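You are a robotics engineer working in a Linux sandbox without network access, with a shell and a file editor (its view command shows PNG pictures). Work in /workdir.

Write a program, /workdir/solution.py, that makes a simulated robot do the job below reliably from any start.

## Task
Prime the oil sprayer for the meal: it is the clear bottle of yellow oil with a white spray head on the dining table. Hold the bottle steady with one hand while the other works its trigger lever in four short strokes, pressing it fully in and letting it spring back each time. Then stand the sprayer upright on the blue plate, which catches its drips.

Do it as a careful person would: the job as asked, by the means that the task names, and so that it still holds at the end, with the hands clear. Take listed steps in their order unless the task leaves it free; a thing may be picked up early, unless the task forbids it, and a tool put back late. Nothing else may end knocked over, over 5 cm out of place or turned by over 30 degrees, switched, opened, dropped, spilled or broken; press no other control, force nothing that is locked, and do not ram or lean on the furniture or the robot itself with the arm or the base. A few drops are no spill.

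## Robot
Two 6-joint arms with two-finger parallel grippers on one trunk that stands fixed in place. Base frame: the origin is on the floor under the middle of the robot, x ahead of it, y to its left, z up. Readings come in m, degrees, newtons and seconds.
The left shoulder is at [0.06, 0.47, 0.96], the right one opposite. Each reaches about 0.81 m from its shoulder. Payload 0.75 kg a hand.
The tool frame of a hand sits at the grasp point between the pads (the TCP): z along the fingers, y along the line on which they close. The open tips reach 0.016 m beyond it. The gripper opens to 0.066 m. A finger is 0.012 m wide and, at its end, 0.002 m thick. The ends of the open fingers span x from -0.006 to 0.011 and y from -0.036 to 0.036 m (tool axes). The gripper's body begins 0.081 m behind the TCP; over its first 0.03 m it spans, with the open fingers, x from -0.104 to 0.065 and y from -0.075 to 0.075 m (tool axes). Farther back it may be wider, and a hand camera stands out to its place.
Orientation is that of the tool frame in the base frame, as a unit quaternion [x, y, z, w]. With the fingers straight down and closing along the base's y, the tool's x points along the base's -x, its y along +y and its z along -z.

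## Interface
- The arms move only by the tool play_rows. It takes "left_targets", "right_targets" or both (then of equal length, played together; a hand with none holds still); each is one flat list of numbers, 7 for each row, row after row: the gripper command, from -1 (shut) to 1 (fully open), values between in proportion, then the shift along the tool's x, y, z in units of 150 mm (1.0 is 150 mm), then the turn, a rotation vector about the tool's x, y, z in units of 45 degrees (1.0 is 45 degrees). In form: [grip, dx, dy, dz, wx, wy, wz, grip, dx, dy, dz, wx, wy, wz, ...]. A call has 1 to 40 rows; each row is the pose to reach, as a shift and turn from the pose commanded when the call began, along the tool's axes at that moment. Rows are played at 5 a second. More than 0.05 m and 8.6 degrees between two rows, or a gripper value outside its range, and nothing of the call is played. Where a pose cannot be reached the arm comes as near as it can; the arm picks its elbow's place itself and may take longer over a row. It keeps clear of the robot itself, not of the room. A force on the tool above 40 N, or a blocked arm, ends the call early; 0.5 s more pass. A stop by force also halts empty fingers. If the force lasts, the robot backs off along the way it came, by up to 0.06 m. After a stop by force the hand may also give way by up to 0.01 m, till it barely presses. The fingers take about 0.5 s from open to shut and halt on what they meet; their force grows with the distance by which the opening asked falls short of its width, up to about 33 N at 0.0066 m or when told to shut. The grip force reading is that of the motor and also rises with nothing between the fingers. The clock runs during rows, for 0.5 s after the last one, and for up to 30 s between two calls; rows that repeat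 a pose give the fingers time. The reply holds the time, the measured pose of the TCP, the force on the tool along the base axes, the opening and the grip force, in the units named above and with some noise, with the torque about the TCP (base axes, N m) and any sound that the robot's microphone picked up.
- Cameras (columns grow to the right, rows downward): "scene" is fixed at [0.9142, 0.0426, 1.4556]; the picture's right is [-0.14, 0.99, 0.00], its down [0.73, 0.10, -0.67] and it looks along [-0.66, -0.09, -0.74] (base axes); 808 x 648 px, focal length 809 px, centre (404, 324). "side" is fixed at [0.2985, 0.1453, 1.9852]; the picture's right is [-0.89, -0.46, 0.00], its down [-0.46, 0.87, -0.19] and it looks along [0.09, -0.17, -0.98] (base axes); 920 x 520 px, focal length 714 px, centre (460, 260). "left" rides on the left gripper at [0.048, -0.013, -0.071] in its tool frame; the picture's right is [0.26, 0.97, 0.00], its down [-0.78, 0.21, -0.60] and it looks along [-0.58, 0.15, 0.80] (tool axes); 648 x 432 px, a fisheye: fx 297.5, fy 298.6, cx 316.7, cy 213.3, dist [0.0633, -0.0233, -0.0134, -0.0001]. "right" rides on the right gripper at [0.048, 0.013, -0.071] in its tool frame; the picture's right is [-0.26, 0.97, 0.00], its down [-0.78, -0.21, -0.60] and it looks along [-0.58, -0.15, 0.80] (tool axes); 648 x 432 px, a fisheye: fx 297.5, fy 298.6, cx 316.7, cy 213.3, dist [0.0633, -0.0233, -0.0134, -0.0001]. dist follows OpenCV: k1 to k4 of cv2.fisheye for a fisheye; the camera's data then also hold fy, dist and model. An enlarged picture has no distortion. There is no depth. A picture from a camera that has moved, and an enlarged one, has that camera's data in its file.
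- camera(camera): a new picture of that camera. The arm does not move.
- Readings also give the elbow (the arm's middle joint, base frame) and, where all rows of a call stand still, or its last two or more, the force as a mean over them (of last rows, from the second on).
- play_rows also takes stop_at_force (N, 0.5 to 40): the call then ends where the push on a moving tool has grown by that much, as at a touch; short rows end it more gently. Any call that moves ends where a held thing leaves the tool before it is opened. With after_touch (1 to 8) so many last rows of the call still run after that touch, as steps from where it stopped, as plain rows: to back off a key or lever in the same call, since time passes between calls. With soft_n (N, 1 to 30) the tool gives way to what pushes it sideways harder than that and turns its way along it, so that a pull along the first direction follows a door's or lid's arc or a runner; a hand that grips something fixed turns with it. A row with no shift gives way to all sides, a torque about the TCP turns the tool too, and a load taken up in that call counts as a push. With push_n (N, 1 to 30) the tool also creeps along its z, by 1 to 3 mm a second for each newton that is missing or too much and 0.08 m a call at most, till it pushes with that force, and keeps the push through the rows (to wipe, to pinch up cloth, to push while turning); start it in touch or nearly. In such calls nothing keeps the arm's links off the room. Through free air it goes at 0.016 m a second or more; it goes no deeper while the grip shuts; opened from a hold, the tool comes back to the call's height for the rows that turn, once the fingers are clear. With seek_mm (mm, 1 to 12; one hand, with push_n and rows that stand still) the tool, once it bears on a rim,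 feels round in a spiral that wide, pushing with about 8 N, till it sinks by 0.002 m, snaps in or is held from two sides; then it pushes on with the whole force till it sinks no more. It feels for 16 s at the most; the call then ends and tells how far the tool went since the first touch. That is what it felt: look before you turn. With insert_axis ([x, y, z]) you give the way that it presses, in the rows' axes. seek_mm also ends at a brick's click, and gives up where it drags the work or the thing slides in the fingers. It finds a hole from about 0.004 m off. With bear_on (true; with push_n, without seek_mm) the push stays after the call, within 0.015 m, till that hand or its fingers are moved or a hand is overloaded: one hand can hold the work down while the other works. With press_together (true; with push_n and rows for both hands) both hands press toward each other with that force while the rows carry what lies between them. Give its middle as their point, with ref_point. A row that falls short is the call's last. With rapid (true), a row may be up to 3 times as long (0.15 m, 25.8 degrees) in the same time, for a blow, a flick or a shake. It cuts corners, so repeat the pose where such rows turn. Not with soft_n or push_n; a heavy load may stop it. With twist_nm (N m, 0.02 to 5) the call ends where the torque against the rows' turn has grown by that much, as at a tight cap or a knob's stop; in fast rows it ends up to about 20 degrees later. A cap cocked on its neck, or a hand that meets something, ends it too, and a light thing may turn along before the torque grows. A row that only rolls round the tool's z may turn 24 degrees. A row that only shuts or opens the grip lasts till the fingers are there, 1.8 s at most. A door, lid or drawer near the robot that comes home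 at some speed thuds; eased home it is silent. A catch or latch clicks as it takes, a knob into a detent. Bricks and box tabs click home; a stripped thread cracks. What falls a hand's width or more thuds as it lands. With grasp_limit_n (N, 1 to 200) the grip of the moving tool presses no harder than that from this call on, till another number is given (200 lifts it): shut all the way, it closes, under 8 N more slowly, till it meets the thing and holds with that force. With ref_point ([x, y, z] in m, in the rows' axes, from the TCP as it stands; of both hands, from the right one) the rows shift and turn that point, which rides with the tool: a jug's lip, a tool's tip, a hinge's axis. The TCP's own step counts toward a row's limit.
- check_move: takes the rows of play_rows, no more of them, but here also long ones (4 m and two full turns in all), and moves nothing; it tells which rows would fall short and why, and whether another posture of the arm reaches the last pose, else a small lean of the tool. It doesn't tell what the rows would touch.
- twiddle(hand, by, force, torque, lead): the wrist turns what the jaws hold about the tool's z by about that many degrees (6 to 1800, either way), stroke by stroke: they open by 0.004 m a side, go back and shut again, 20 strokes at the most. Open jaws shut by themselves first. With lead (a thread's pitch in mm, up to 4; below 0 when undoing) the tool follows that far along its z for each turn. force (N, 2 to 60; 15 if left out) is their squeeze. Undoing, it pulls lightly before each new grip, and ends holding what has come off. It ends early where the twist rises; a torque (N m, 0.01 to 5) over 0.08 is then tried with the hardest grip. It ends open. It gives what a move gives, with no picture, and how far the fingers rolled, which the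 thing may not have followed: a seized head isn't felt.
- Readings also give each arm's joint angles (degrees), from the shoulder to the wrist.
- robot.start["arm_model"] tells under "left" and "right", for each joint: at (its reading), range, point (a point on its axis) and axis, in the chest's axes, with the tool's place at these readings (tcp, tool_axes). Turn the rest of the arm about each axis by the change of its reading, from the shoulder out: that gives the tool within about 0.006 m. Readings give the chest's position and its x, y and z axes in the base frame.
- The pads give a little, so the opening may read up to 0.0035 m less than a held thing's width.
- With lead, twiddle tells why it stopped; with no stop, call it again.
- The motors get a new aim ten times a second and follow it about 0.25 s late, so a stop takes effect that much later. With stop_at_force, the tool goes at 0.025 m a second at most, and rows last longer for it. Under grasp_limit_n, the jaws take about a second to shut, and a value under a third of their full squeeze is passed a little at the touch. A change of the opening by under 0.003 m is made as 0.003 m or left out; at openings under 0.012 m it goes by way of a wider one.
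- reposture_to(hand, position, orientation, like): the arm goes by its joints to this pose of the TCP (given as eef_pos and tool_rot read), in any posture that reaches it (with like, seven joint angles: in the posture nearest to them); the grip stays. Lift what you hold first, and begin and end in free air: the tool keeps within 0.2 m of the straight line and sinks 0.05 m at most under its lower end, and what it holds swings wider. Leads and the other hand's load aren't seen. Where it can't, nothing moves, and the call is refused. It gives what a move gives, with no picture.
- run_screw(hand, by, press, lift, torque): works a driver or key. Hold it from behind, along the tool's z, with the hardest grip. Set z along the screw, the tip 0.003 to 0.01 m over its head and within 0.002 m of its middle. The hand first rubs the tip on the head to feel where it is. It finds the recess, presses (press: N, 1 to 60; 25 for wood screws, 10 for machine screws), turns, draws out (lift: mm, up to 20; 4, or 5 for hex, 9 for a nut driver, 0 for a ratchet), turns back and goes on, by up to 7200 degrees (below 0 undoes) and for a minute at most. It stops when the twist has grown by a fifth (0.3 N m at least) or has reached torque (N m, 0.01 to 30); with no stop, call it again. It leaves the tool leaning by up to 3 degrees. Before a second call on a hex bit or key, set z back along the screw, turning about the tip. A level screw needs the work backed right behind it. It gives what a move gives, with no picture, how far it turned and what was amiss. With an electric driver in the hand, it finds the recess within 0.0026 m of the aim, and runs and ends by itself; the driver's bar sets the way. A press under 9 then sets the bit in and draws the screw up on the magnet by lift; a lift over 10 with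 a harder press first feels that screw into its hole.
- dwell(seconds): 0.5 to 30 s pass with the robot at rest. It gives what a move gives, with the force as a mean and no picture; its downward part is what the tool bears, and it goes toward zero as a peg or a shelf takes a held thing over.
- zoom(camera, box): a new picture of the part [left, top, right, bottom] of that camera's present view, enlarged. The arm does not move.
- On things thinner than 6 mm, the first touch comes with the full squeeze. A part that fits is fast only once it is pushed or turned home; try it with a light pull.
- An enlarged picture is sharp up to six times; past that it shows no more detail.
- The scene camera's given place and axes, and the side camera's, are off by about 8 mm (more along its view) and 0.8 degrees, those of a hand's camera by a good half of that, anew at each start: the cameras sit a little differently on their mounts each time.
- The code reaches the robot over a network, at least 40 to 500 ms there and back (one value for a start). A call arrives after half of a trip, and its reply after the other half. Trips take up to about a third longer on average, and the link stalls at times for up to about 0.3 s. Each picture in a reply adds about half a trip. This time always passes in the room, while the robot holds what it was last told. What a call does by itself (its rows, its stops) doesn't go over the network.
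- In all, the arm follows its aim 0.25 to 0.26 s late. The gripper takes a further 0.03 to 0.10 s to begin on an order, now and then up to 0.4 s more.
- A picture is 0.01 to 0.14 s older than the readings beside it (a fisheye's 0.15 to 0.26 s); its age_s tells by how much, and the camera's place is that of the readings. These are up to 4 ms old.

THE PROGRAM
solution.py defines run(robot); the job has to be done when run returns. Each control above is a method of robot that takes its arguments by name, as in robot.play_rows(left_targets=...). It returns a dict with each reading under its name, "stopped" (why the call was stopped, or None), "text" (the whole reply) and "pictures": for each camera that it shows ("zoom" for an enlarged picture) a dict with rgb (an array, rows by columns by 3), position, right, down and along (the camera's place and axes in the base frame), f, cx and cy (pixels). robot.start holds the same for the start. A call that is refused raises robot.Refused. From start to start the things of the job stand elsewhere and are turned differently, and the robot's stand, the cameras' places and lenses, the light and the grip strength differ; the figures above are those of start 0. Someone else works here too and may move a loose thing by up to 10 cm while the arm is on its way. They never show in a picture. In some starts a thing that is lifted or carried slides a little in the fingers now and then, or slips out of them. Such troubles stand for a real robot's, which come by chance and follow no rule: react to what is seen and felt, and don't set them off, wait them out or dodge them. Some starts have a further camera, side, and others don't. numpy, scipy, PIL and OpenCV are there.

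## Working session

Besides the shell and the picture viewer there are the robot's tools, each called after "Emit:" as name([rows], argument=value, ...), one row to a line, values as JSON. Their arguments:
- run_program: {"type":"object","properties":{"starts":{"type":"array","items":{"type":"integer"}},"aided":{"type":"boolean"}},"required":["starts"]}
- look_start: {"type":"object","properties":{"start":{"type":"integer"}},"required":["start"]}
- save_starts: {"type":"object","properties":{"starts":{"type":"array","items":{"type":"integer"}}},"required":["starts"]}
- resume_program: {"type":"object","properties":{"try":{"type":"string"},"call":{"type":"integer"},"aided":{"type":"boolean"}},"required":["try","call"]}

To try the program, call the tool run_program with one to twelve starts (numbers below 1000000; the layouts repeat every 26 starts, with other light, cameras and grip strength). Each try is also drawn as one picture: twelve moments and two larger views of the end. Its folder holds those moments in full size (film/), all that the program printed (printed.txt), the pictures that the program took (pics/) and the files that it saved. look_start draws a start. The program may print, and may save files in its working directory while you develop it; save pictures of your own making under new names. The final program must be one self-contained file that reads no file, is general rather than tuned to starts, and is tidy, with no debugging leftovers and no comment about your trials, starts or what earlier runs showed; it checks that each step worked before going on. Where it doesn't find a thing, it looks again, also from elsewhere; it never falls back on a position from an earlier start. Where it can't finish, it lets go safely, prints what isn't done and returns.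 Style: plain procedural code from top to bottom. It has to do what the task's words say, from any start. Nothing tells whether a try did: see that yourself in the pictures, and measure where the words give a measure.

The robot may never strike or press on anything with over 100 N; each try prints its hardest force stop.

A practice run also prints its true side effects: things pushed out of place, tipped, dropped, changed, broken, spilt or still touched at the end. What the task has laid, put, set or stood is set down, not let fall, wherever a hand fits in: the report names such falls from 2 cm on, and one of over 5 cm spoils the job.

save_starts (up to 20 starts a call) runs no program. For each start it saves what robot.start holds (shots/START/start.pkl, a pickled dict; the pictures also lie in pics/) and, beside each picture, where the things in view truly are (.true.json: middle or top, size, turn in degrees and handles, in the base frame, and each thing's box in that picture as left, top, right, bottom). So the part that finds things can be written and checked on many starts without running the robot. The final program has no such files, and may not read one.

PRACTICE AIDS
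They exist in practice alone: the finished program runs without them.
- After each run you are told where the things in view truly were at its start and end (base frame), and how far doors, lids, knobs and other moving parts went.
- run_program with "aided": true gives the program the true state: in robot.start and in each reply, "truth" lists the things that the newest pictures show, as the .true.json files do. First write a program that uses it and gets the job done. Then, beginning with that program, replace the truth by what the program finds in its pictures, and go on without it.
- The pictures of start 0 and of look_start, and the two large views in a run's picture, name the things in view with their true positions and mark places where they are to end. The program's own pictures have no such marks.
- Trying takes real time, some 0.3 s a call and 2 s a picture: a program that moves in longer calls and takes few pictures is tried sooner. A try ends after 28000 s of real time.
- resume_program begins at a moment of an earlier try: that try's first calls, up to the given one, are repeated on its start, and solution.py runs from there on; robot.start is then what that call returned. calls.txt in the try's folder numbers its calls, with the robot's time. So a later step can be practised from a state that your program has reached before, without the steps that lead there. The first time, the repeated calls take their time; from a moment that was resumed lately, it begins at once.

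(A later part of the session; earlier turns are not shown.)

View /tmp/m0.png

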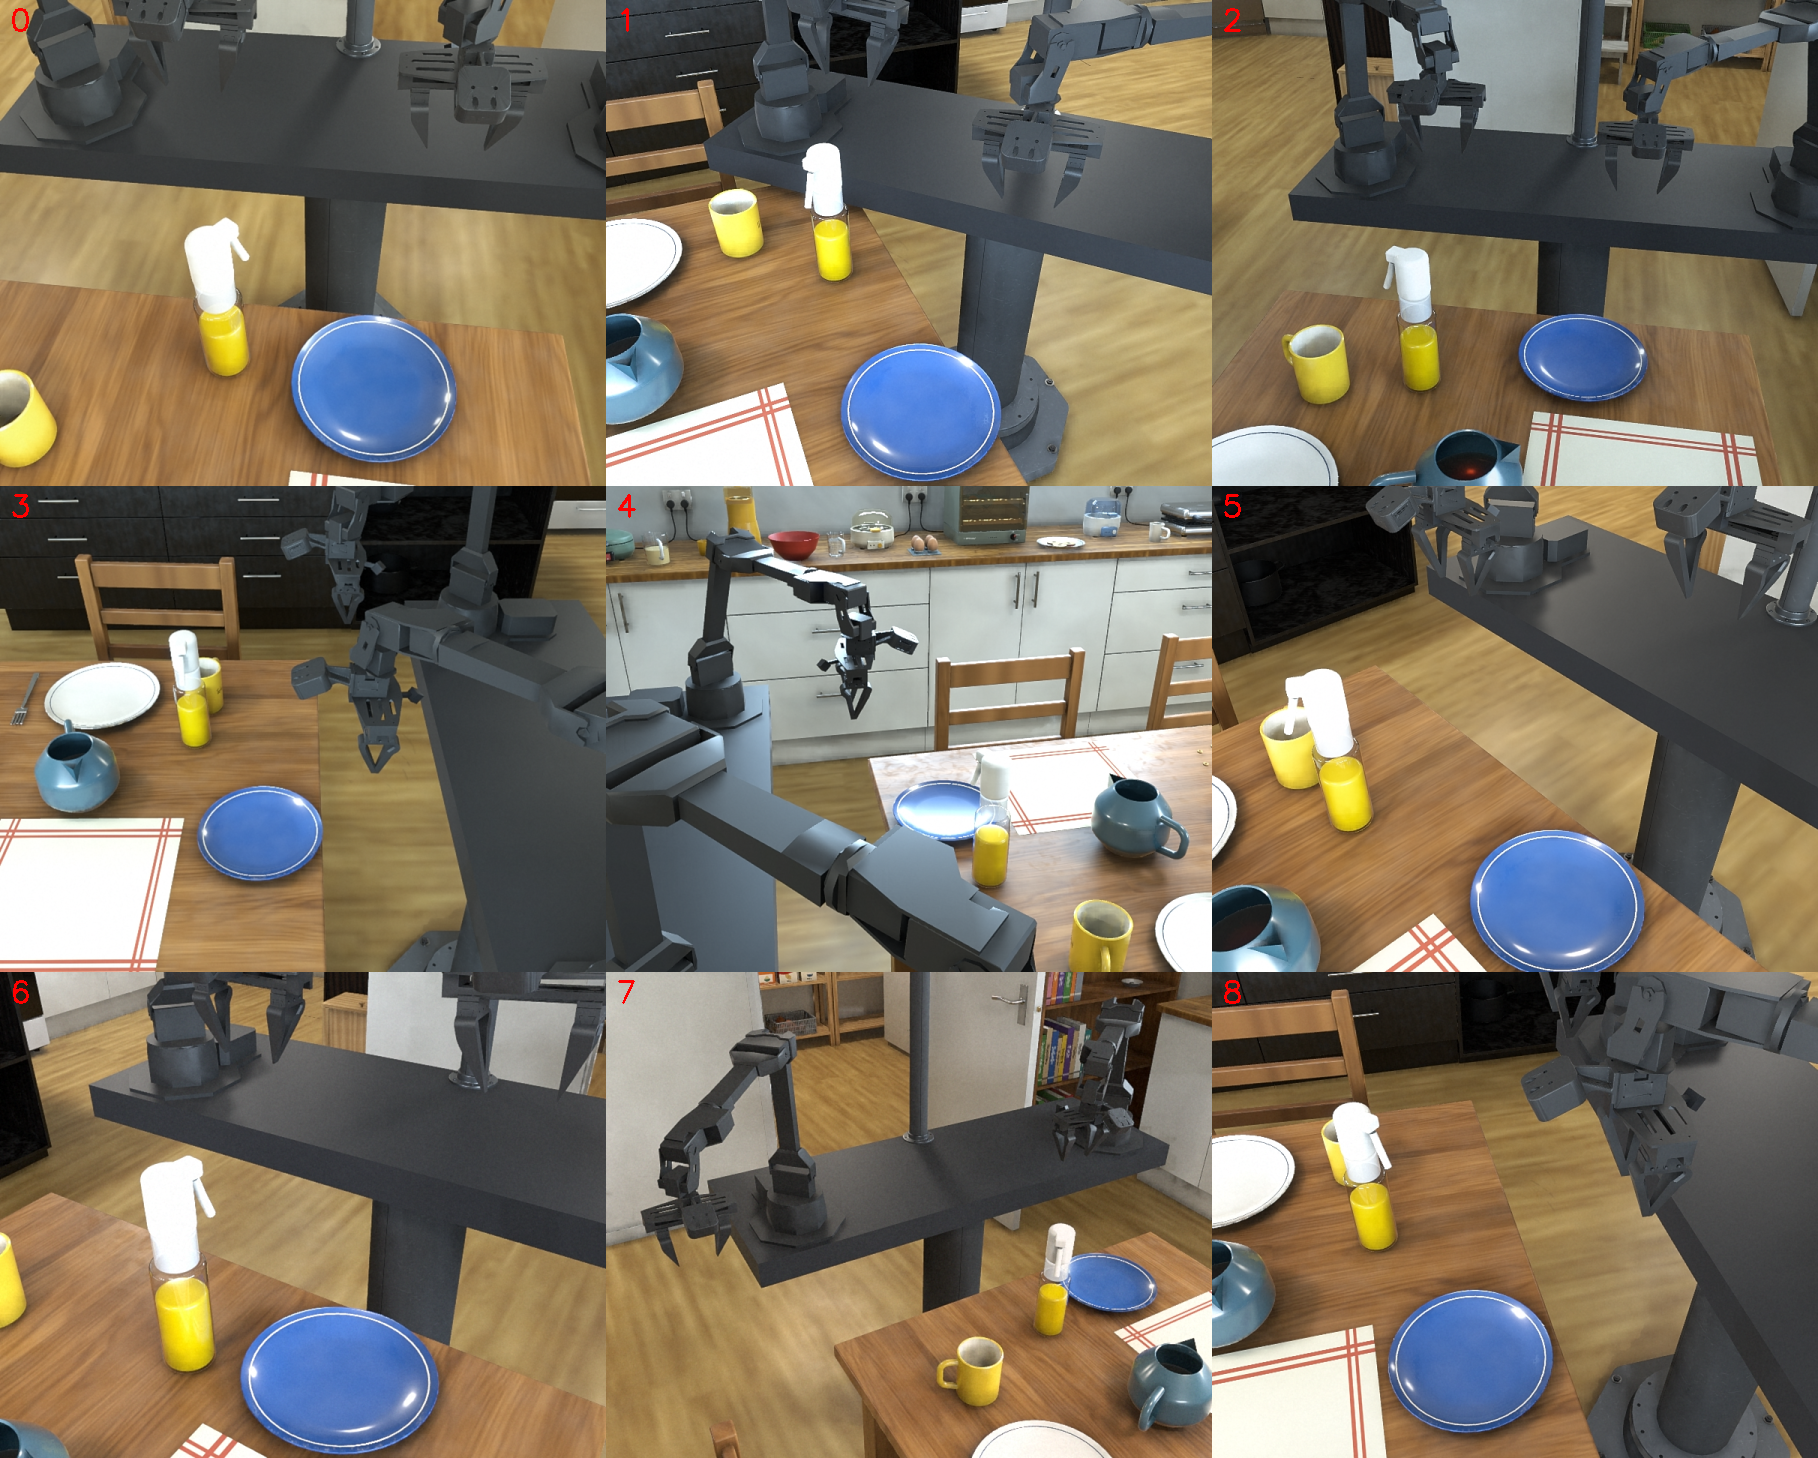

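View /tmp/m1.png

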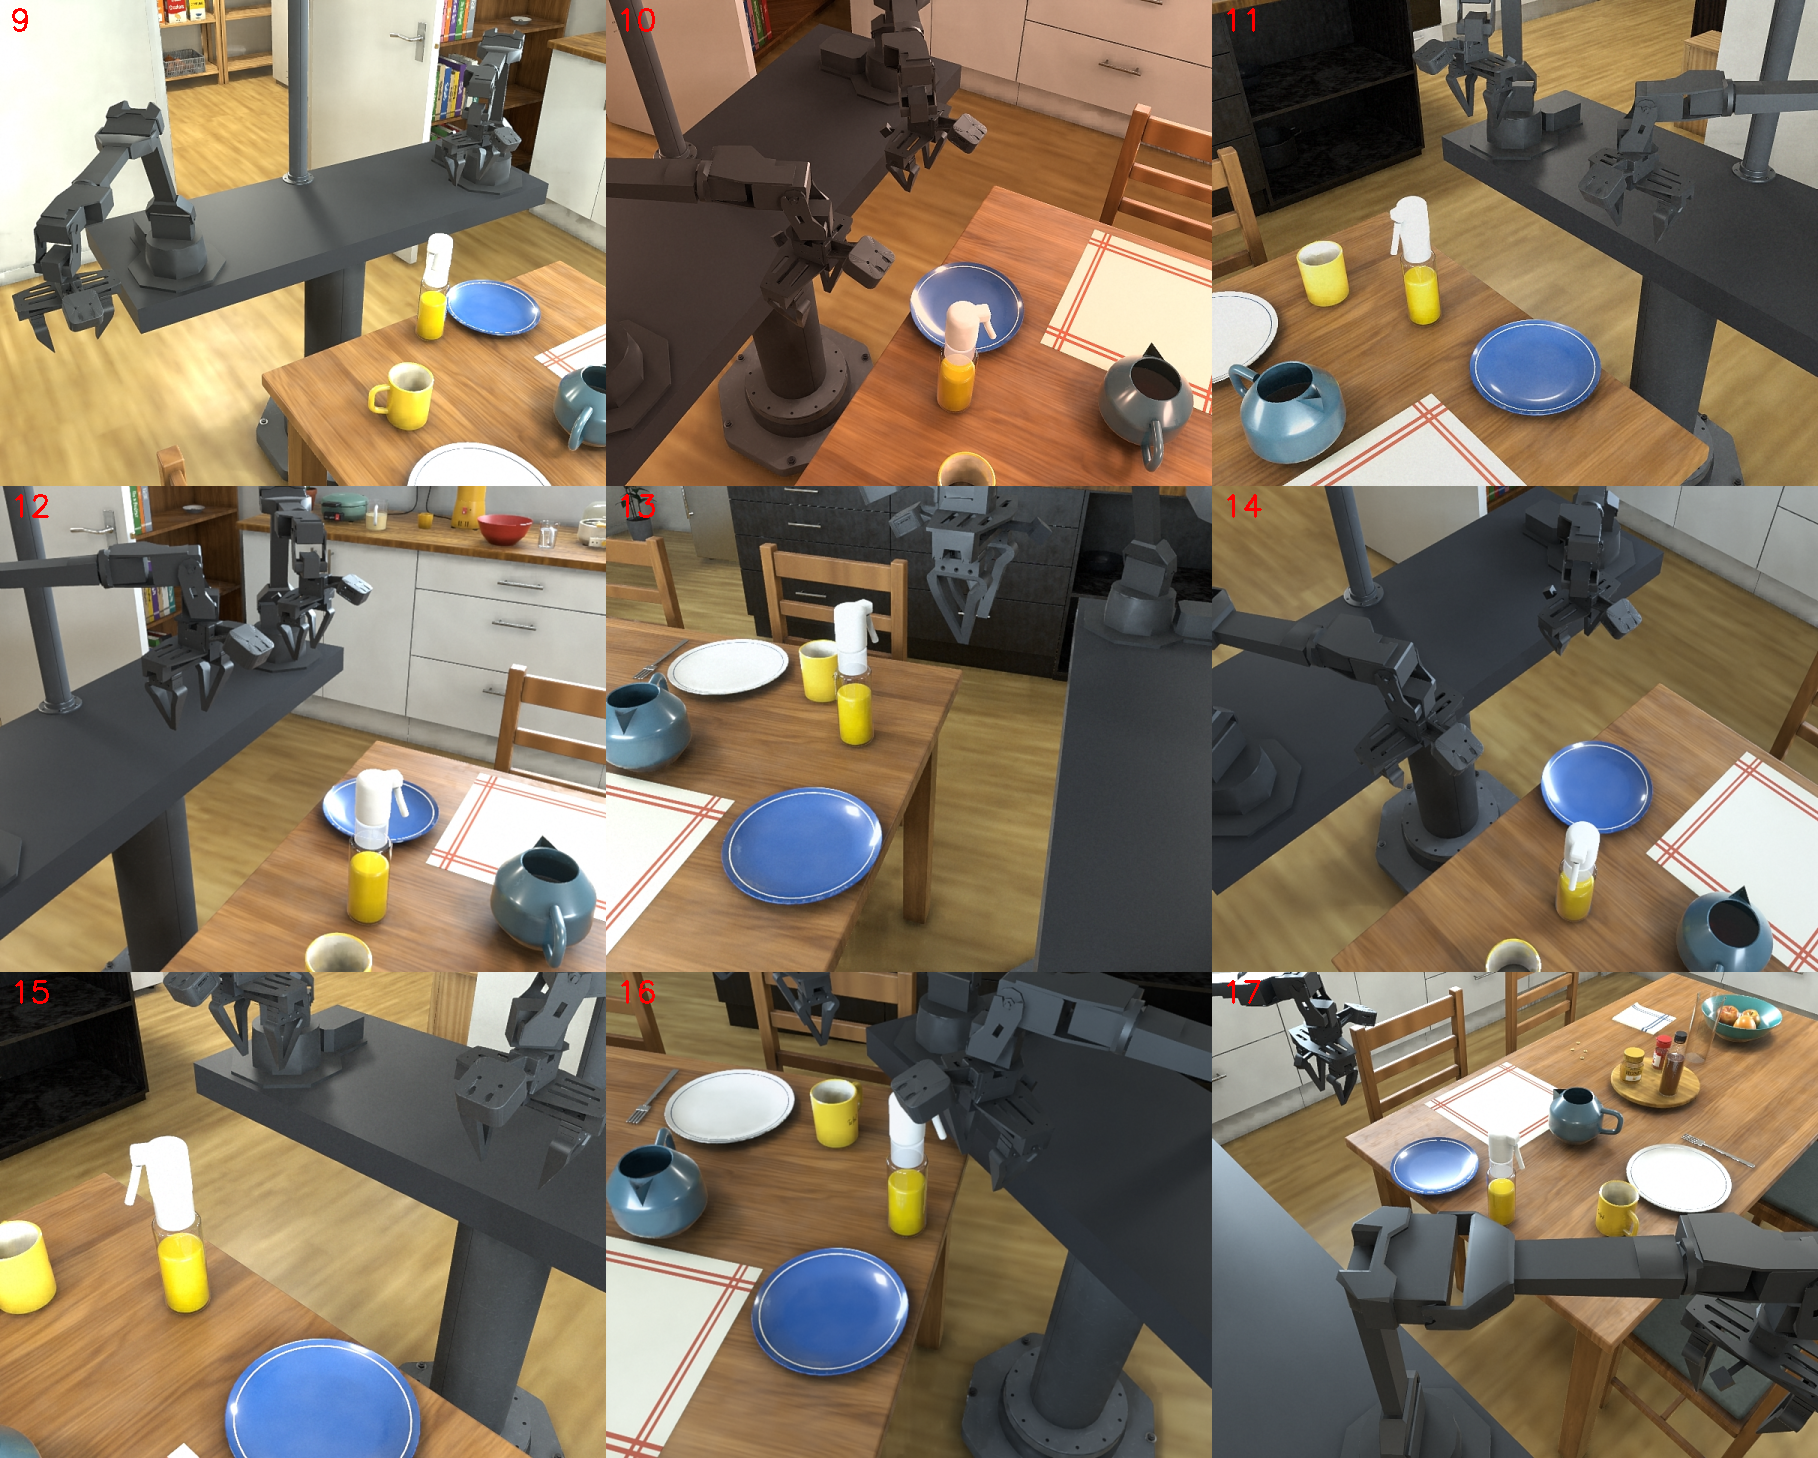

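View /tmp/m2.png

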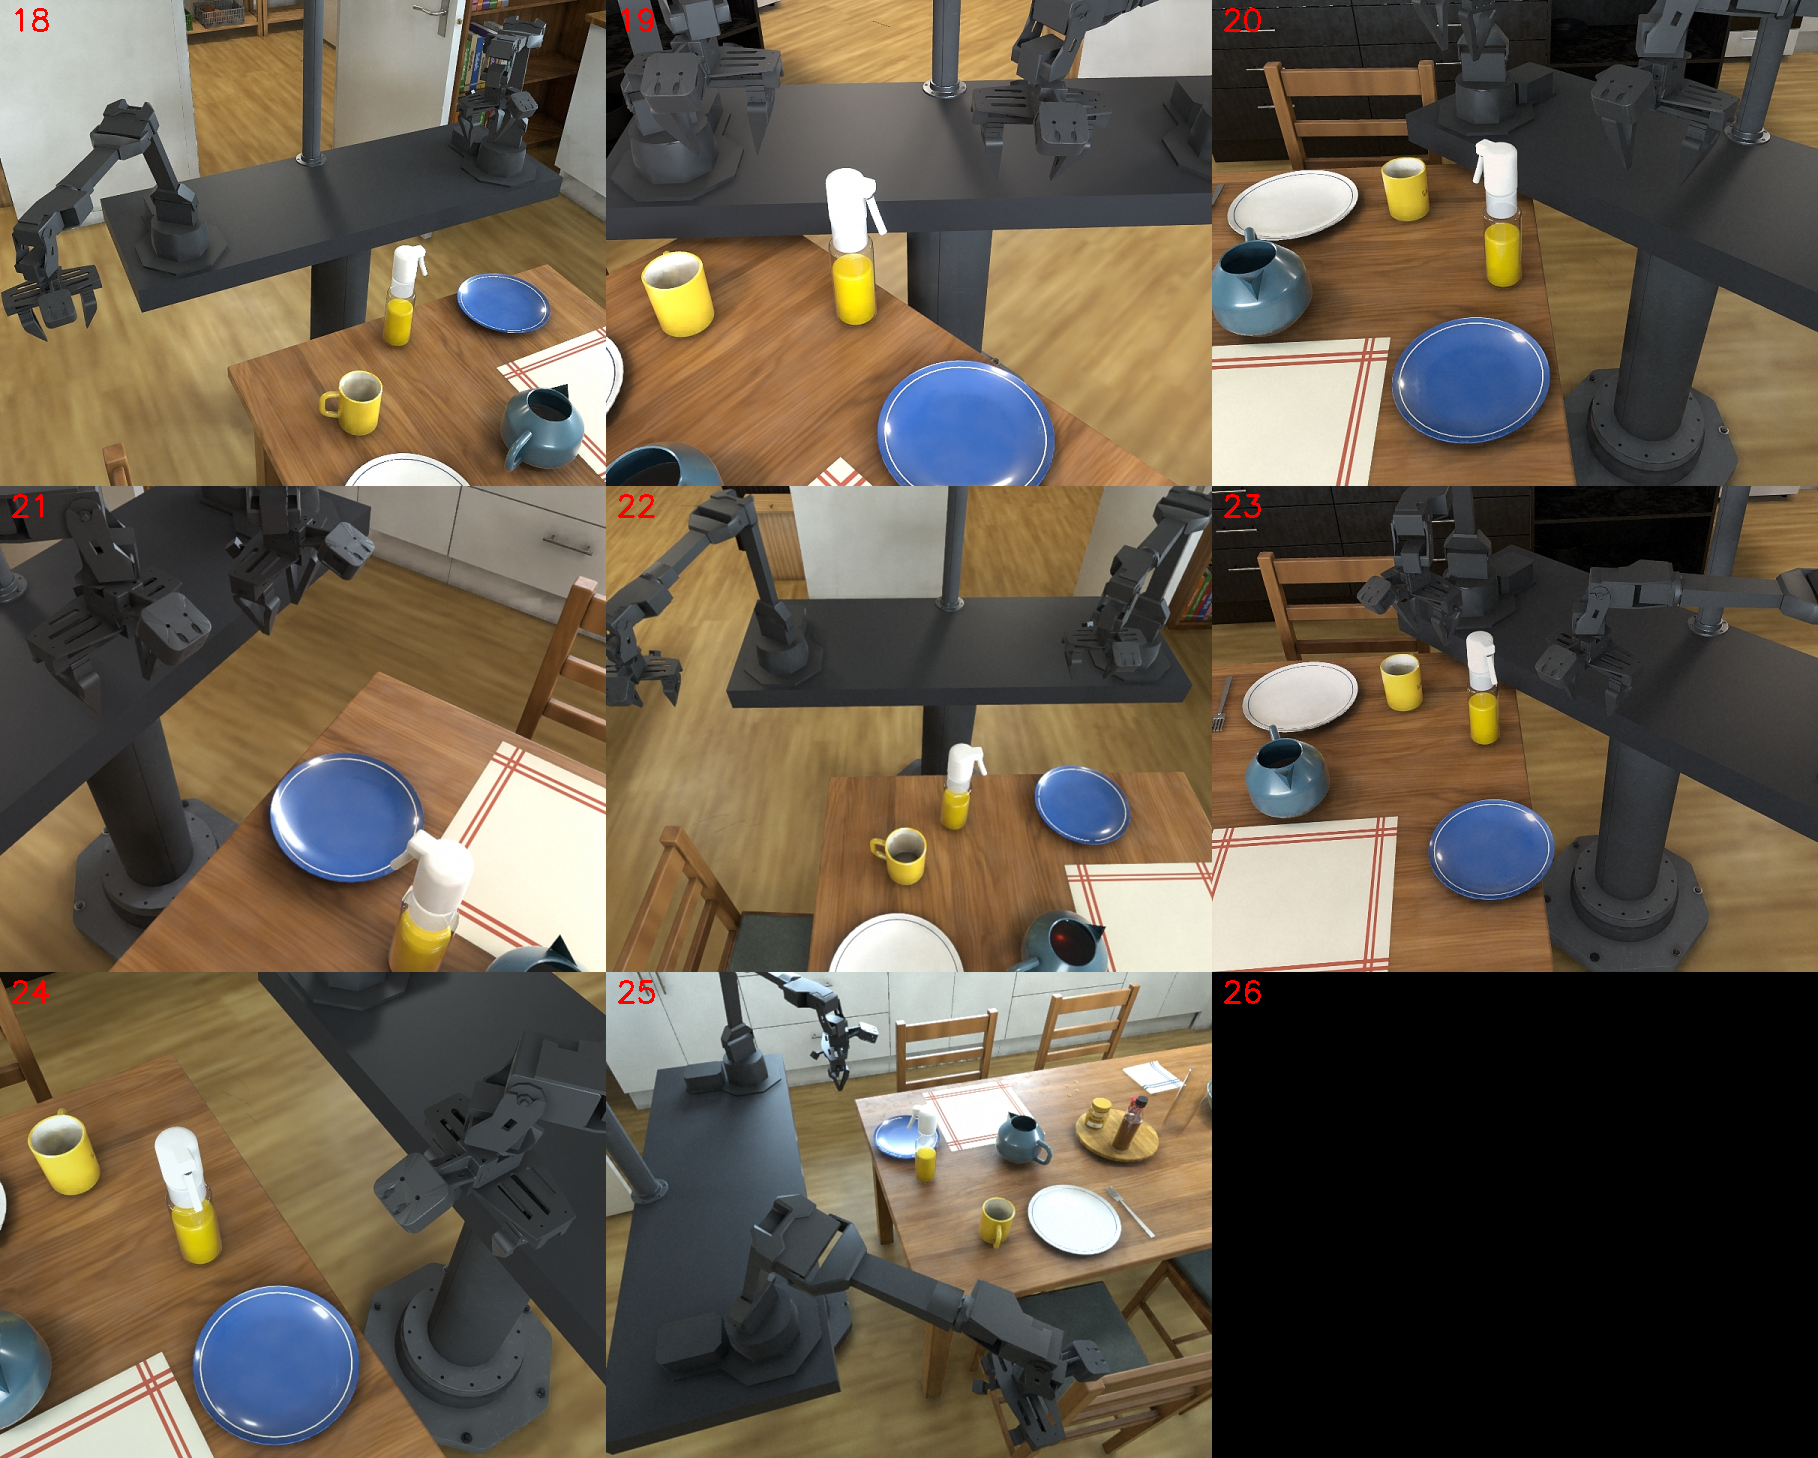

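```bash
cd /workdir; cat > solution.py <<'EOF'
import numpy as np, pickle
def run(robot):
    print(robot.start.keys())
    print(robot.start.get('truth'))
    print([m for m in dir(robot) if not m.startswith('_')])
    t=robot.start['truth']
    th=[x for x in (t if isinstance(t,list) else t['things']) if x['name']=='oil sprayer'][0]
    for cam in ('scene','side'):
        p=robot.start['pictures'][cam]
        for z,h in ((0.87,0.15),(0.94,0.07)):
            X=np.array([th['centre'][0],th['centre'][1],z])-p['position']
            d=X@p['along']; u=p['cx']+p['f']*(X@p['right'])/d; v=p['cy']+p['f']*(X@p['down'])/d
            r=p['f']*h/d
            rep=robot.zoom(camera=cam,box=[int(u-r),int(v-r),int(u+r),int(v+r)])
            print(rep['text']); print({k:(v if k!='rgb' else v.shape) for k,v in rep['pictures']['zoom'].items()})
    rep=robot.play_rows(right_targets=[1,0,0,-0.1,0,0,0])
    print(rep['text']); print(rep.keys(), rep['pictures'].keys())
    rep=robot.check_move(right_targets=[1,0,0,-0.1,0,0,0, 1,-5,0,0,0,0,0])
    print(rep)
    rep=robot.dwell(seconds=0.5)
    print(rep)
    rep=robot.camera(camera='right')
    print(rep['text'])
EOF
```

```text
(no output)
```

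Emit:
run_program(starts=[15], aided=true)

```text
start 15: the program ran to its end; ended at 5 s after 8 calls; force stops 0; side effects: none; picture: runs/003_start15/film.png
truly, at the start (base frame, m): oil sprayer middle [0.543, -0.187, 0.87], turned 145.0 degrees; oil sprayer trigger middle [0.574, -0.209, 0.943], turned to -0.0 degrees (shut 0.0, open 20.0); side plate middle [0.56, 0.07, 0.761], turned 90.0 degrees; mug middle [0.674, -0.367, 0.798], turned -110.0 degrees
truly, at the end (base frame, m): oil sprayer middle [0.543, -0.187, 0.87], turned 145.0 degrees; oil sprayer trigger middle [0.574, -0.209, 0.943], turned to -0.0 degrees (shut 0.0, open 20.0); side plate middle [0.56, 0.07, 0.761], turned 90.0 degrees; mug middle [0.674, -0.367, 0.798], turned -110.0 degrees
truly, parts that move: oil sprayer trigger turns from 0 (shut) to 20 (open) degrees: -0 at the start, -0 to -0 on the way, -0 at the end
8, 0.095], 'yaw': -110.0, 'tilt': 0, 'foot_top_z': [0.75, 0.845], 'handles': [[0.656, -0.416, 0.804]]}], 'pictures': {}}
{'stopped': None, 'text': 't: 4.6\nleft_eef_pos: [0.3313, 0.1258, 0.998]\nleft_tool_rot: [0.001, 1.0, 0.005, -0.003]\nleft_force: [-4.3, 4.9, -4.1]\nleft_mean force: [-4.03, 5.3, -3.56]\nleft_wrist_torque: [-0.32, -0.16, -0.03]\nleft_opening: 0.066\nleft_gripper_force: 0.1\nleft_joint angles: [51.8, 16.6, 0.0, 79.7, -0.1, 84.5, 51.7]\nleft_elbow: [0.1481, 0.3581, 1.2297]\nright_eef_pos: [0.3508, -0.2277, 1.0352]\nright_tool_rot: [-0.001, 1.0, -0.006, -0.007]\nright_force: [-5.5, -3.8, -5.6]\nright_mean force: [-5.38, -4.31, -6.46]\nright_wrist_torque: [0.2, -0.3, 0.02]\nright_opening: 0.066\nright_gripper_force: 0.1\nright_joint angles: [39.8, 4.5, 0.0, 89.3, 0.0, 87.3, 39.7]\nright_elbow: [0.123, -0.4171, 1.2538]\nchest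 position: [-0.0001, 0.0, 0.9599]\nchest axes: [[1.0, 0.0, 0.0], [0.0, 1.0, 0.0], [0.0, 0.0, 1.0]]', 't': 4.6, 'left_eef_pos': [0.3313, 0.1258, 0.998], 'left_tool_rot': [0.001, 1.0, 0.005, -0.003], 'left_force': [-4.3, 4.9, -4.1], 'left_mean force': [-4.03, 5.3, -3.56], 'left_wrist_torque': [-0.32, -0.16, -0.03], 'left_opening': 0.066, 'left_gripper_force': 0.1, 'left_joint angles': [51.8, 16.6, 0.0, 79.7, -0.1, 84.5, 51.7], 'left_elbow': [0.1481, 0.3581, 1.2297], 'right_eef_pos': [0.3508, -0.2277, 1.0352], 'right_tool_rot': [-0.001, 1.0, -0.006, -0.007], 'right_force': [-5.5, -3.8, -5.6], 'right_mean force': [-5.38, -4.31, -6.46], 'right_wrist_torque': [0.2, -0.3, 0.02], 'right_opening': 0.066, 'right_gripper_force': 0.1, 'right_joint angles': [39.8, 4.5, 0.0, 89.3, 0.0, 87.3, 39.7], 'right_elbow': [0.123, -0.4171, 1.2538], 'chest position': [-0.0001, 0.0, 0.9599], 'chest axes': [[1.0, 0.0, 0.0], [0.0, 1.0, 0.0], [0.0, 0.0, 1.0]], 'truth': [{'name': 'oil sprayer', 'centre': [0.543, -0.187, 0.87], 'size': [0.068, 0.06, 0.24], 'yaw': 145.0, 'tilt': 0, 'foot_top_z': [0.75, 0.99]}, {'name': 'oil sprayer trigger', 'centre': [0.574, -0.209, 0.943], 'handles': [[0.578, -0.211, 0.93]], 'moves': 'turns', 'axis': [0.57, 0.82, 0.0], 'pivot': [0.565, -0.203, 0.97], 'now': -0.0, 'shut_open': [0.0, 20.0]}, {'name': 'side plate', 'centre': [0.56, 0.07, 0.761], 'size': [0.21, 0.21, 0.021], 'yaw': 90.0, 'tilt': 0, 'foot_top_z': [0.75, 0.771]}, {'name': 'mug', 'centre': [0.674, -0.367, 0.798], 'size': [0.117, 0.078, 0.095], 'yaw': -110.0, 'tilt': 0, 'foot_top_z': [0.75, 0.845], 'handles': [[0.656, -0.416, 0.804]]}], 'pictures': {}}
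taken
```

```bash
cd /workdir/runs/003_start15; ls -R . | head -50; cat calls.txt; cut -c1-900 printed.txt | head -50; cat pics/*zoom.json
```

```text
.:
calls.txt
film
film.png
pics
printed.txt
solution.py

./film:
00_0s.png
01_0s.png
02_0s.png
03_0s.png
04_0s.png
05_0s.png
06_5s.png
07_5s.png
08_5s.png
09_5s.png
10_5s.png
11_5s.png

./pics:
000_left.json
000_left.png
000_right.json
000_right.png
000_scene.json
000_scene.png
000_side.json
000_side.png
001_zoom.json
001_zoom.png
002_zoom.json
002_zoom.png
003_zoom.json
003_zoom.png
004_zoom.json
004_zoom.png
008_right.json
008_right.png
1 0.3 s zoom
2 0.8 s zoom
3 1.2 s zoom
4 1.8 s zoom
5 3.0 s play_rows
6 3.3 s check_move
7 4.6 s dwell
8 5.0 s camera
dict_keys(['stopped', 'text', 't', 'left_eef_pos', 'left_tool_rot', 'left_force', 'left_wrist_torque', 'left_opening', 'left_gripper_force', 'left_joint angles', 'left_elbow', 'right_eef_pos', 'right_tool_rot', 'right_force', 'right_wrist_torque', 'right_opening', 'right_gripper_force', 'right_joint angles', 'right_elbow', 'chest position', 'chest axes', 'truth', 'pictures', 'arm_model'])
[{'name': 'oil sprayer', 'centre': [0.543, -0.187, 0.87], 'size': [0.068, 0.06, 0.24], 'yaw': 145.0, 'tilt': 0, 'foot_top_z': [0.75, 0.99]}, {'name': 'oil sprayer trigger', 'centre': [0.574, -0.209, 0.943], 'handles': [[0.578, -0.211, 0.93]], 'moves': 'turns', 'axis': [0.57, 0.82, 0.0], 'pivot': [0.565, -0.203, 0.97], 'now': -0.0, 'shut_open': [0.0, 20.0]}, {'name': 'side plate', 'centre': [0.56, 0.07, 0.761], 'size': [0.21, 0.21, 0.021], 'yaw': 90.0, 'tilt': 0, 'foot_top_z': [0.75, 0.771]}, {'name': 'mug', 'centre': [0.674, -0.367, 0.798], 'size': [0.117, 0.078, 0.095], 'yaw': -110.0, 'tilt': 0, 'foot_top_z': [0.75, 0.845], 'handles': [[0.656, -0.416, 0.804]]}]
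['Refused', 'start']
1.97 times; it has an f, cx and cy of its own
{'position': array([0.8982, 0.3637, 1.3734]), 'right': array([-0.6815,  0.7318,  0.    ]), 'down': array([ 0.4467,  0.416 , -0.7921]), 'along': array([-0.5797, -0.5398, -0.6104]), 'f': 1753.3, 'cx': 753.6, 'cy': 301.3, 'age_s': 0.041, 'rgb': (648, 808, 3)}
4.00 times; it has an f, cx and cy of its own
{'position': array([0.8982, 0.3637, 1.3734]), 'right': array([-0.6815,  0.7318,  0.    ]), 'down': array([ 0.4467,  0.416 , -0.7921]), 'along': array([-0.5797, -0.5398, -0.6104]), 'f': 3560.7, 'cx': 1152.0, 'cy': 532.0, 'age_s': 0.032, 'rgb': (648, 808, 3)}
2.59 times; it has an f, cx and cy of its own
{'position': array([ 0.6156, -0.4342,  1.9234]), 'right': array([0.9067, 0.4219, 0.    ]), 'down': array([ 0.3845, -0.8264, -0.4114]), 'along': array([-0.1735,  0.373 , -0.9115]), 'f': 1848.1, 'cx': 394.0, 'cy': -88.0, 'age_s': 0.043, 'rgb': (520, 920, 3)}
5.25 times; it has an f, cx and cy of its own
{'position': array([ 0.6156, -0.4342,  1.9234]), 'right': array([0.9067, 0.4219, 0.    ]), 'down': array([ 0.3845, -0.8264, -0.4114]), 'along': array([-0.1735,  0.373 , -0.9115]), 'f': 3752.1, 'cx': 318.2, 'cy': -383.4, 'age_s': 0.042, 'rgb': (520, 920, 3)}
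t: 3.0
left_eef_pos: [0.3314, 0.1256, 0.9978]
left_tool_rot: [0.001, 1.0, 0.005, -0.003]
left_force: [-4.5, 6.7, -3.6]
left_wrist_torque: [-0.36, -0.19, -0.01]
left_opening: 0.066
left_gripper_force: 0.1
left_joint angles: [51.8, 16.6, 0.0, 79.7, -0.1, 84.4, 51.7]
left_elbow: [0.1481, 0.3581, 1.2297]
right_eef_pos: [0.3506, -0.2277, 1.0343]
right_tool_rot: [-0.001, 1.0, -0.006, -0.007]
right_force: [-6.4, -5.2, -6.8]
right_wrist_torque: [0.18, -0.31, -0.02]
right_opening: 0.066
right_gripper_force: 0.1
right_joint angles: [39.8, 4.5, 0.0, 89.4, 0.0, 87.2, 39.7]
right_elbow: [0.1241, -0.4168, 1.2541]
right joints allow a turn about the tool's z of: [130.0, -210.0]
chest position: [-0.0001, 0.0, 0.9599]
chest axes: [[1.0, 0.0, 0.0], [0.0, 1.0, 0.0], [0.0, 0.0, 1.0]]
dict_keys(['stopped', 'text', 't', 'left_eef_pos', 'left_tool_rot', 'left_force', 'left_wrist_torque', 'left_opening', 'left_gripper_force', 'left_joint angles', 'left_elbow', 'right_eef_pos', 'right_tool_rot', 'right_force', 'right_wrist_torque', 'right_opening', 'right_gripper_force', 'right_joint angles', 'right_elbow', "right joints allow a turn about the tool's z of", 'chest position', 'chest axes', 'truth', 'pictures']) dict_keys([])
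{'stopped': None, 'text': 'right hand would fall short: row 2 (row 2: the arm is stretched; short by 0.569 m and 0.0 degrees; no clear posture reaches the last pose from here)', 'right hand would fall short': 'row 2 (row 2: the arm is stretched; short by 0.569 m and 0.0 degrees; no clear posture reaches the last pose from here)', 'truth': [{'name': 'oil sprayer', 'centre': [0.543, -0.187, 0.87], 'size': [0.068, 0.06, 0.24], 'yaw': 145.0, 'tilt': 0, 'foot_top_z': [0.75, 0.99]}, {'name': 'oil sprayer trigger', 'centre': [0.574, -0.209, 0.943], 'handles': [[0.578, -0.211, 0.93]], 'moves': 'turns', 'axis': [0.57, 0.82, 0.0], 'pivot': [0.565, -0.203, 0.97], 'now': -0.0, 'shut_open': [0.0, 20.0]}, {'name': 'side plate', 'centre': [0.56, 0.07, 0.761], 'size': [0.21, 0.21, 0.021], 'yaw': 90.0, 'tilt': 0, 'foot_top_z': [0.75, 0.771]}, {'name': 'mug', 'centre': [0.674, -0.367, 0.798], 'size': [0.1
{'stopped': None, 'text': 't: 4.6\nleft_eef_pos: [0.3313, 0.1258, 0.998]\nleft_tool_rot: [0.001, 1.0, 0.005, -0.003]\nleft_force: [-4.3, 4.9, -4.1]\nleft_mean force: [-4.03, 5.3, -3.56]\nleft_wrist_torque: [-0.32, -0.16, -0.03]\nleft_opening: 0.066\nleft_gripper_force: 0.1\nleft_joint angles: [51.8, 16.6, 0.0, 79.7, -0.1, 84.5, 51.7]\nleft_elbow: [0.1481, 0.3581, 1.2297]\nright_eef_pos: [0.3508, -0.2277, 1.0352]\nright_tool_rot: [-0.001, 1.0, -0.006, -0.007]\nright_force: [-5.5, -3.8, -5.6]\nright_mean force: [-5.38, -4.31, -6.46]\nright_wrist_torque: [0.2, -0.3, 0.02]\nright_opening: 0.066\nright_gripper_force: 0.1\nright_joint angles: [39.8, 4.5, 0.0, 89.3, 0.0, 87.3, 39.7]\nright_elbow: [0.123, -0.4171, 1.2538]\nchest position: [-0.0001, 0.0, 0.9599]\nchest axes: [[1.0, 0.0, 0.0], [0.0, 1.0, 0.0], [0.0, 0.0, 1.0]]', 't': 4.6, 'left_eef_pos': [0.3313, 0.1258, 0.998], 'left_tool_rot': [
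taken
{"position": [0.8982, 0.3637, 1.3734], "right": [-0.6815, 0.7318, 0.0], "down": [0.4467, 0.416, -0.7921], "along": [-0.5797, -0.5398, -0.6104], "f": 1753.3, "cx": 753.6, "cy": 301.3, "age_s": 0.041}{"position": [0.8982, 0.3637, 1.3734], "right": [-0.6815, 0.7318, 0.0], "down": [0.4467, 0.416, -0.7921], "along": [-0.5797, -0.5398, -0.6104], "f": 3560.7, "cx": 1152.0, "cy": 532.0, "age_s": 0.032}{"position": [0.6156, -0.4342, 1.9234], "right": [0.9067, 0.4219, 0.0], "down": [0.3845, -0.8264, -0.4114], "along": [-0.1735, 0.373, -0.9115], "f": 1848.1, "cx": 394.0, "cy": -88.0, "age_s": 0.043}{"position": [0.6156, -0.4342, 1.9234], "right": [0.9067, 0.4219, 0.0], "down": [0.3845, -0.8264, -0.4114], "along": [-0.1735, 0.373, -0.9115], "f": 3752.1, "cx": 318.2, "cy": -383.4, "age_s": 0.042}
```

View /workdir/runs/003_start15/pics/001_zoom.png

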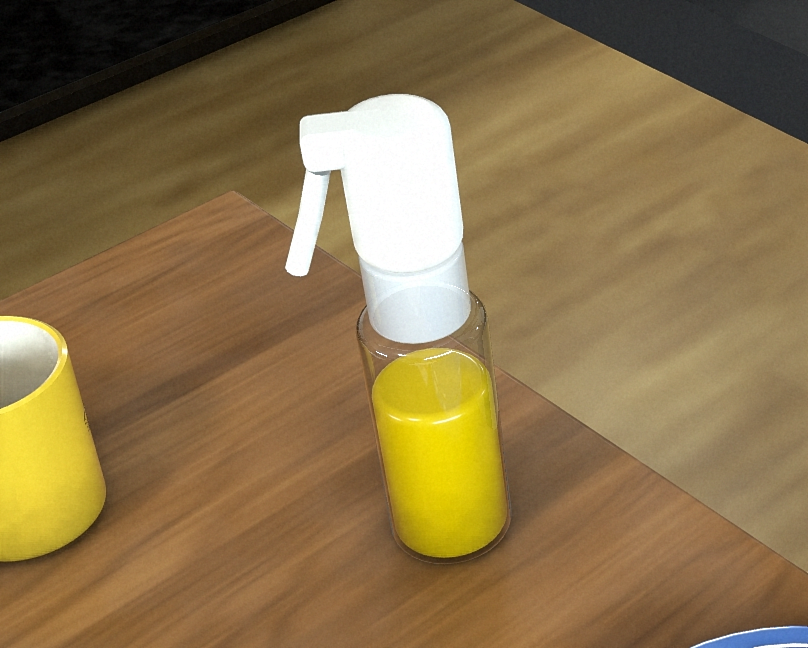

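View /workdir/runs/003_start15/pics/002_zoom.png

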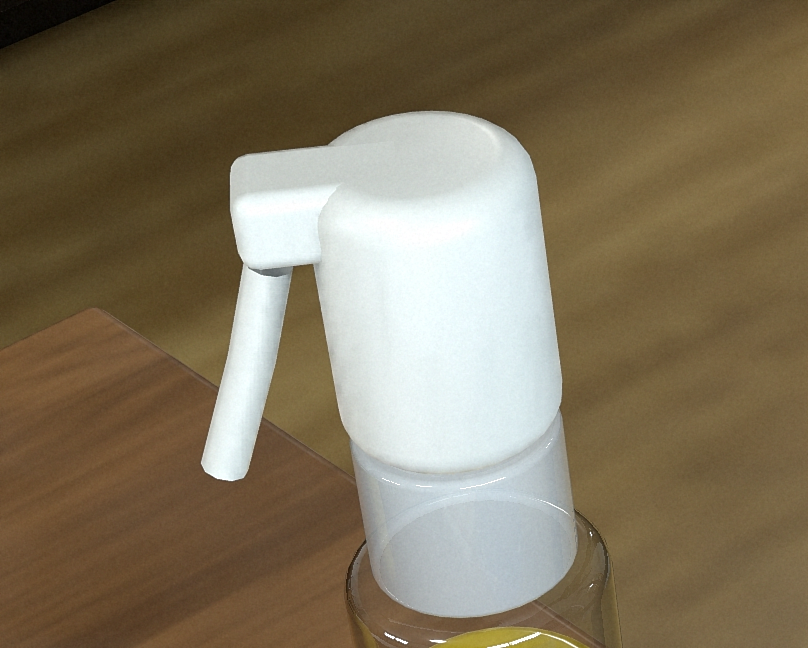

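View /workdir/runs/003_start15/pics/004_zoom.png

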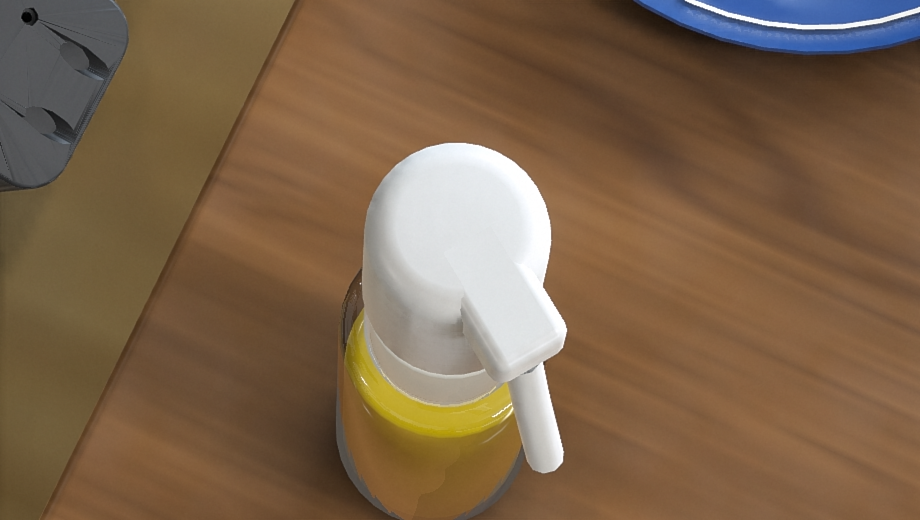

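View /workdir/runs/003_start15/film.png

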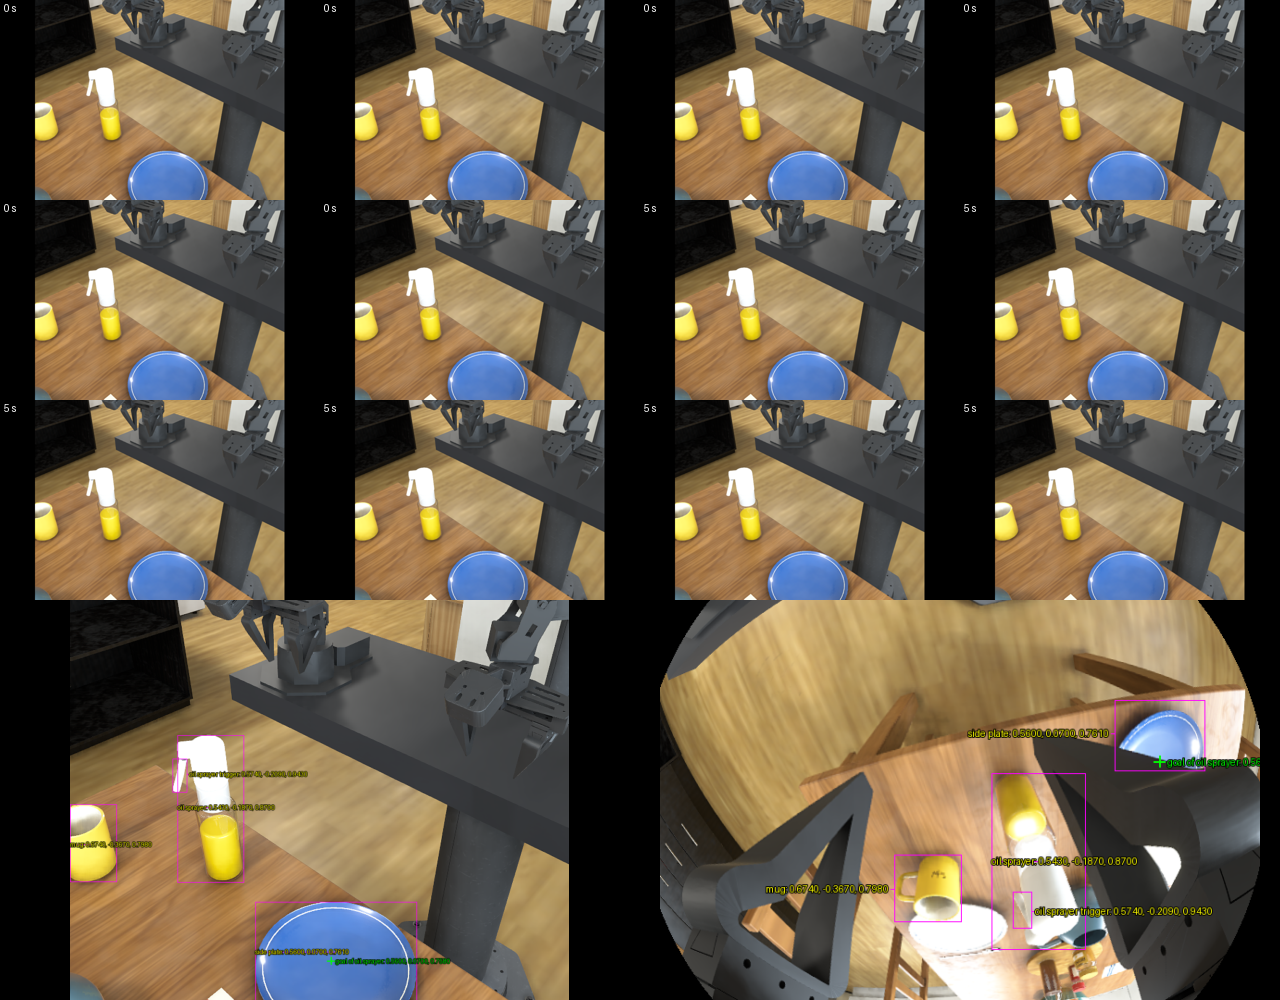

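```bash
cd /workdir; cat > tools/common.py <<'EOF'
import pickle,json,numpy as np,cv2,glob,os
def load_start(i):
    s=pickle.load(open(f'/workdir/shots/{i}/start.pkl','rb')); t={}
    for c in s['pictures']:
        for th in json.load(open(f'/workdir/shots/{i}/pics/000_{c}.true.json'))['things']: t[th['name']]=th
    return s,t
def load_pic(path):
    p=json.load(open(path[:-4]+'.json')); p={k:(np.array(v) if isinstance(v,list) else v) for k,v in p.items()}
    p['rgb']=cv2.imread(path)[:,:,::-1].copy(); return p
def proj(p,X):
    d=np.asarray(X,float)-p['position']; x,y,z=d@p['right'],d@p['down'],d@p['along']
    if p.get('model')=='fisheye':
        r=np.hypot(x,y)+1e-12; t=np.arctan2(r,z); k=p['dist']; td=t*(1+k[0]*t**2+k[1]*t**4+k[2]*t**6+k[3]*t**8)
        return np.stack([p['cx']+p['f']*td*x/r,p['cy']+p['fy']*td*y/r],-1)
    z=np.maximum(z,1e-3)
    return np.stack([p['cx']+p['f']*x/z,p['cy']+p.get('fy',p['f'])*y/z],-1)
def montage(ims,cols,path):
    h,w=ims[0].shape[:2]; ims=[cv2.resize(i,(w,h)) if i.shape[:2]!=(h,w) else i for i in ims]
    while len(ims)%cols: ims.append(np.zeros_like(ims[0]))
    cv2.imwrite(path,np.vstack([np.hstack(ims[r:r+cols]) for r in range(0,len(ims),cols)]))
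EOF
cat > /tmp/top.py <<'EOF'
import sys; sys.path.insert(0,'/workdir/tools')
from common import *
ims=[]
for i in range(26):
    s,t=load_start(i); p=s['pictures']['side']; q=s['pictures']['scene']
    xs=np.arange(1.0,0.1,-0.004); ys=np.arange(0.45,-0.6,-0.004)
    X=np.stack(list(np.meshgrid(xs,ys,indexing='ij'))+[np.full((len(xs),len(ys)),0.75)],-1)
    uv=proj(p,X).astype(np.float32); im=cv2.remap(p['rgb'][:,:,::-1].copy(),uv[...,0],uv[...,1],cv2.INTER_LINEAR)
    o=t['oil sprayer']; c=o['centre']; a=np.radians(o['yaw']+180)
    f=lambda x,y:(int((0.45-y)/0.004),int((1.0-x)/0.004))
    cv2.circle(im,f(*c[:2]),7,(0,0,255),1); cv2.line(im,f(*c[:2]),f(c[0]+0.07*np.cos(a),c[1]+0.07*np.sin(a)),(0,0,255),2)
    cv2.putText(im,str(i),(5,20),0,0.7,(0,0,255),2); ims.append(im)
    if 'mug' in t: print(i,'mug',t['mug']['centre'][:2],round(np.hypot(*(np.array(t['mug']['centre'][:2])-c[:2])),3),[ (k,t[k]['centre'],t[k]['size']) for k in t if k in('tea jug',)])
montage(ims,6,'/tmp/top.png')
EOF
python3 /tmp/top.py
```

```text
1 mug [0.323, -0.418] 0.199 []
2 mug [0.624, -0.367] 0.163 []
3 mug [0.624, -0.317] 0.135 []
5 mug [0.624, -0.317] 0.145 []
6 mug [0.624, -0.317] 0.283 []
8 mug [0.624, -0.317] 0.189 []
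10 mug [0.624, -0.367] 0.193 []
11 mug [0.624, -0.367] 0.21 []
12 mug [0.624, -0.367] 0.202 []
13 mug [0.624, -0.167] 0.175 []
14 mug [0.624, -0.367] 0.179 []
15 mug [0.674, -0.367] 0.223 []
16 mug [0.322, -0.418] 0.271 [('tea jug', [0.653, -0.378, 0.807], [0.192, 0.138, 0.115])]
19 mug [0.323, -0.418] 0.257 [('tea jug', [0.653, -0.378, 0.807], [0.192, 0.138, 0.115])]
20 mug [0.322, -0.418] 0.277 []
23 mug [0.323, -0.418] 0.222 [('tea jug', [0.653, -0.378, 0.807], [0.192, 0.138, 0.115])]
```

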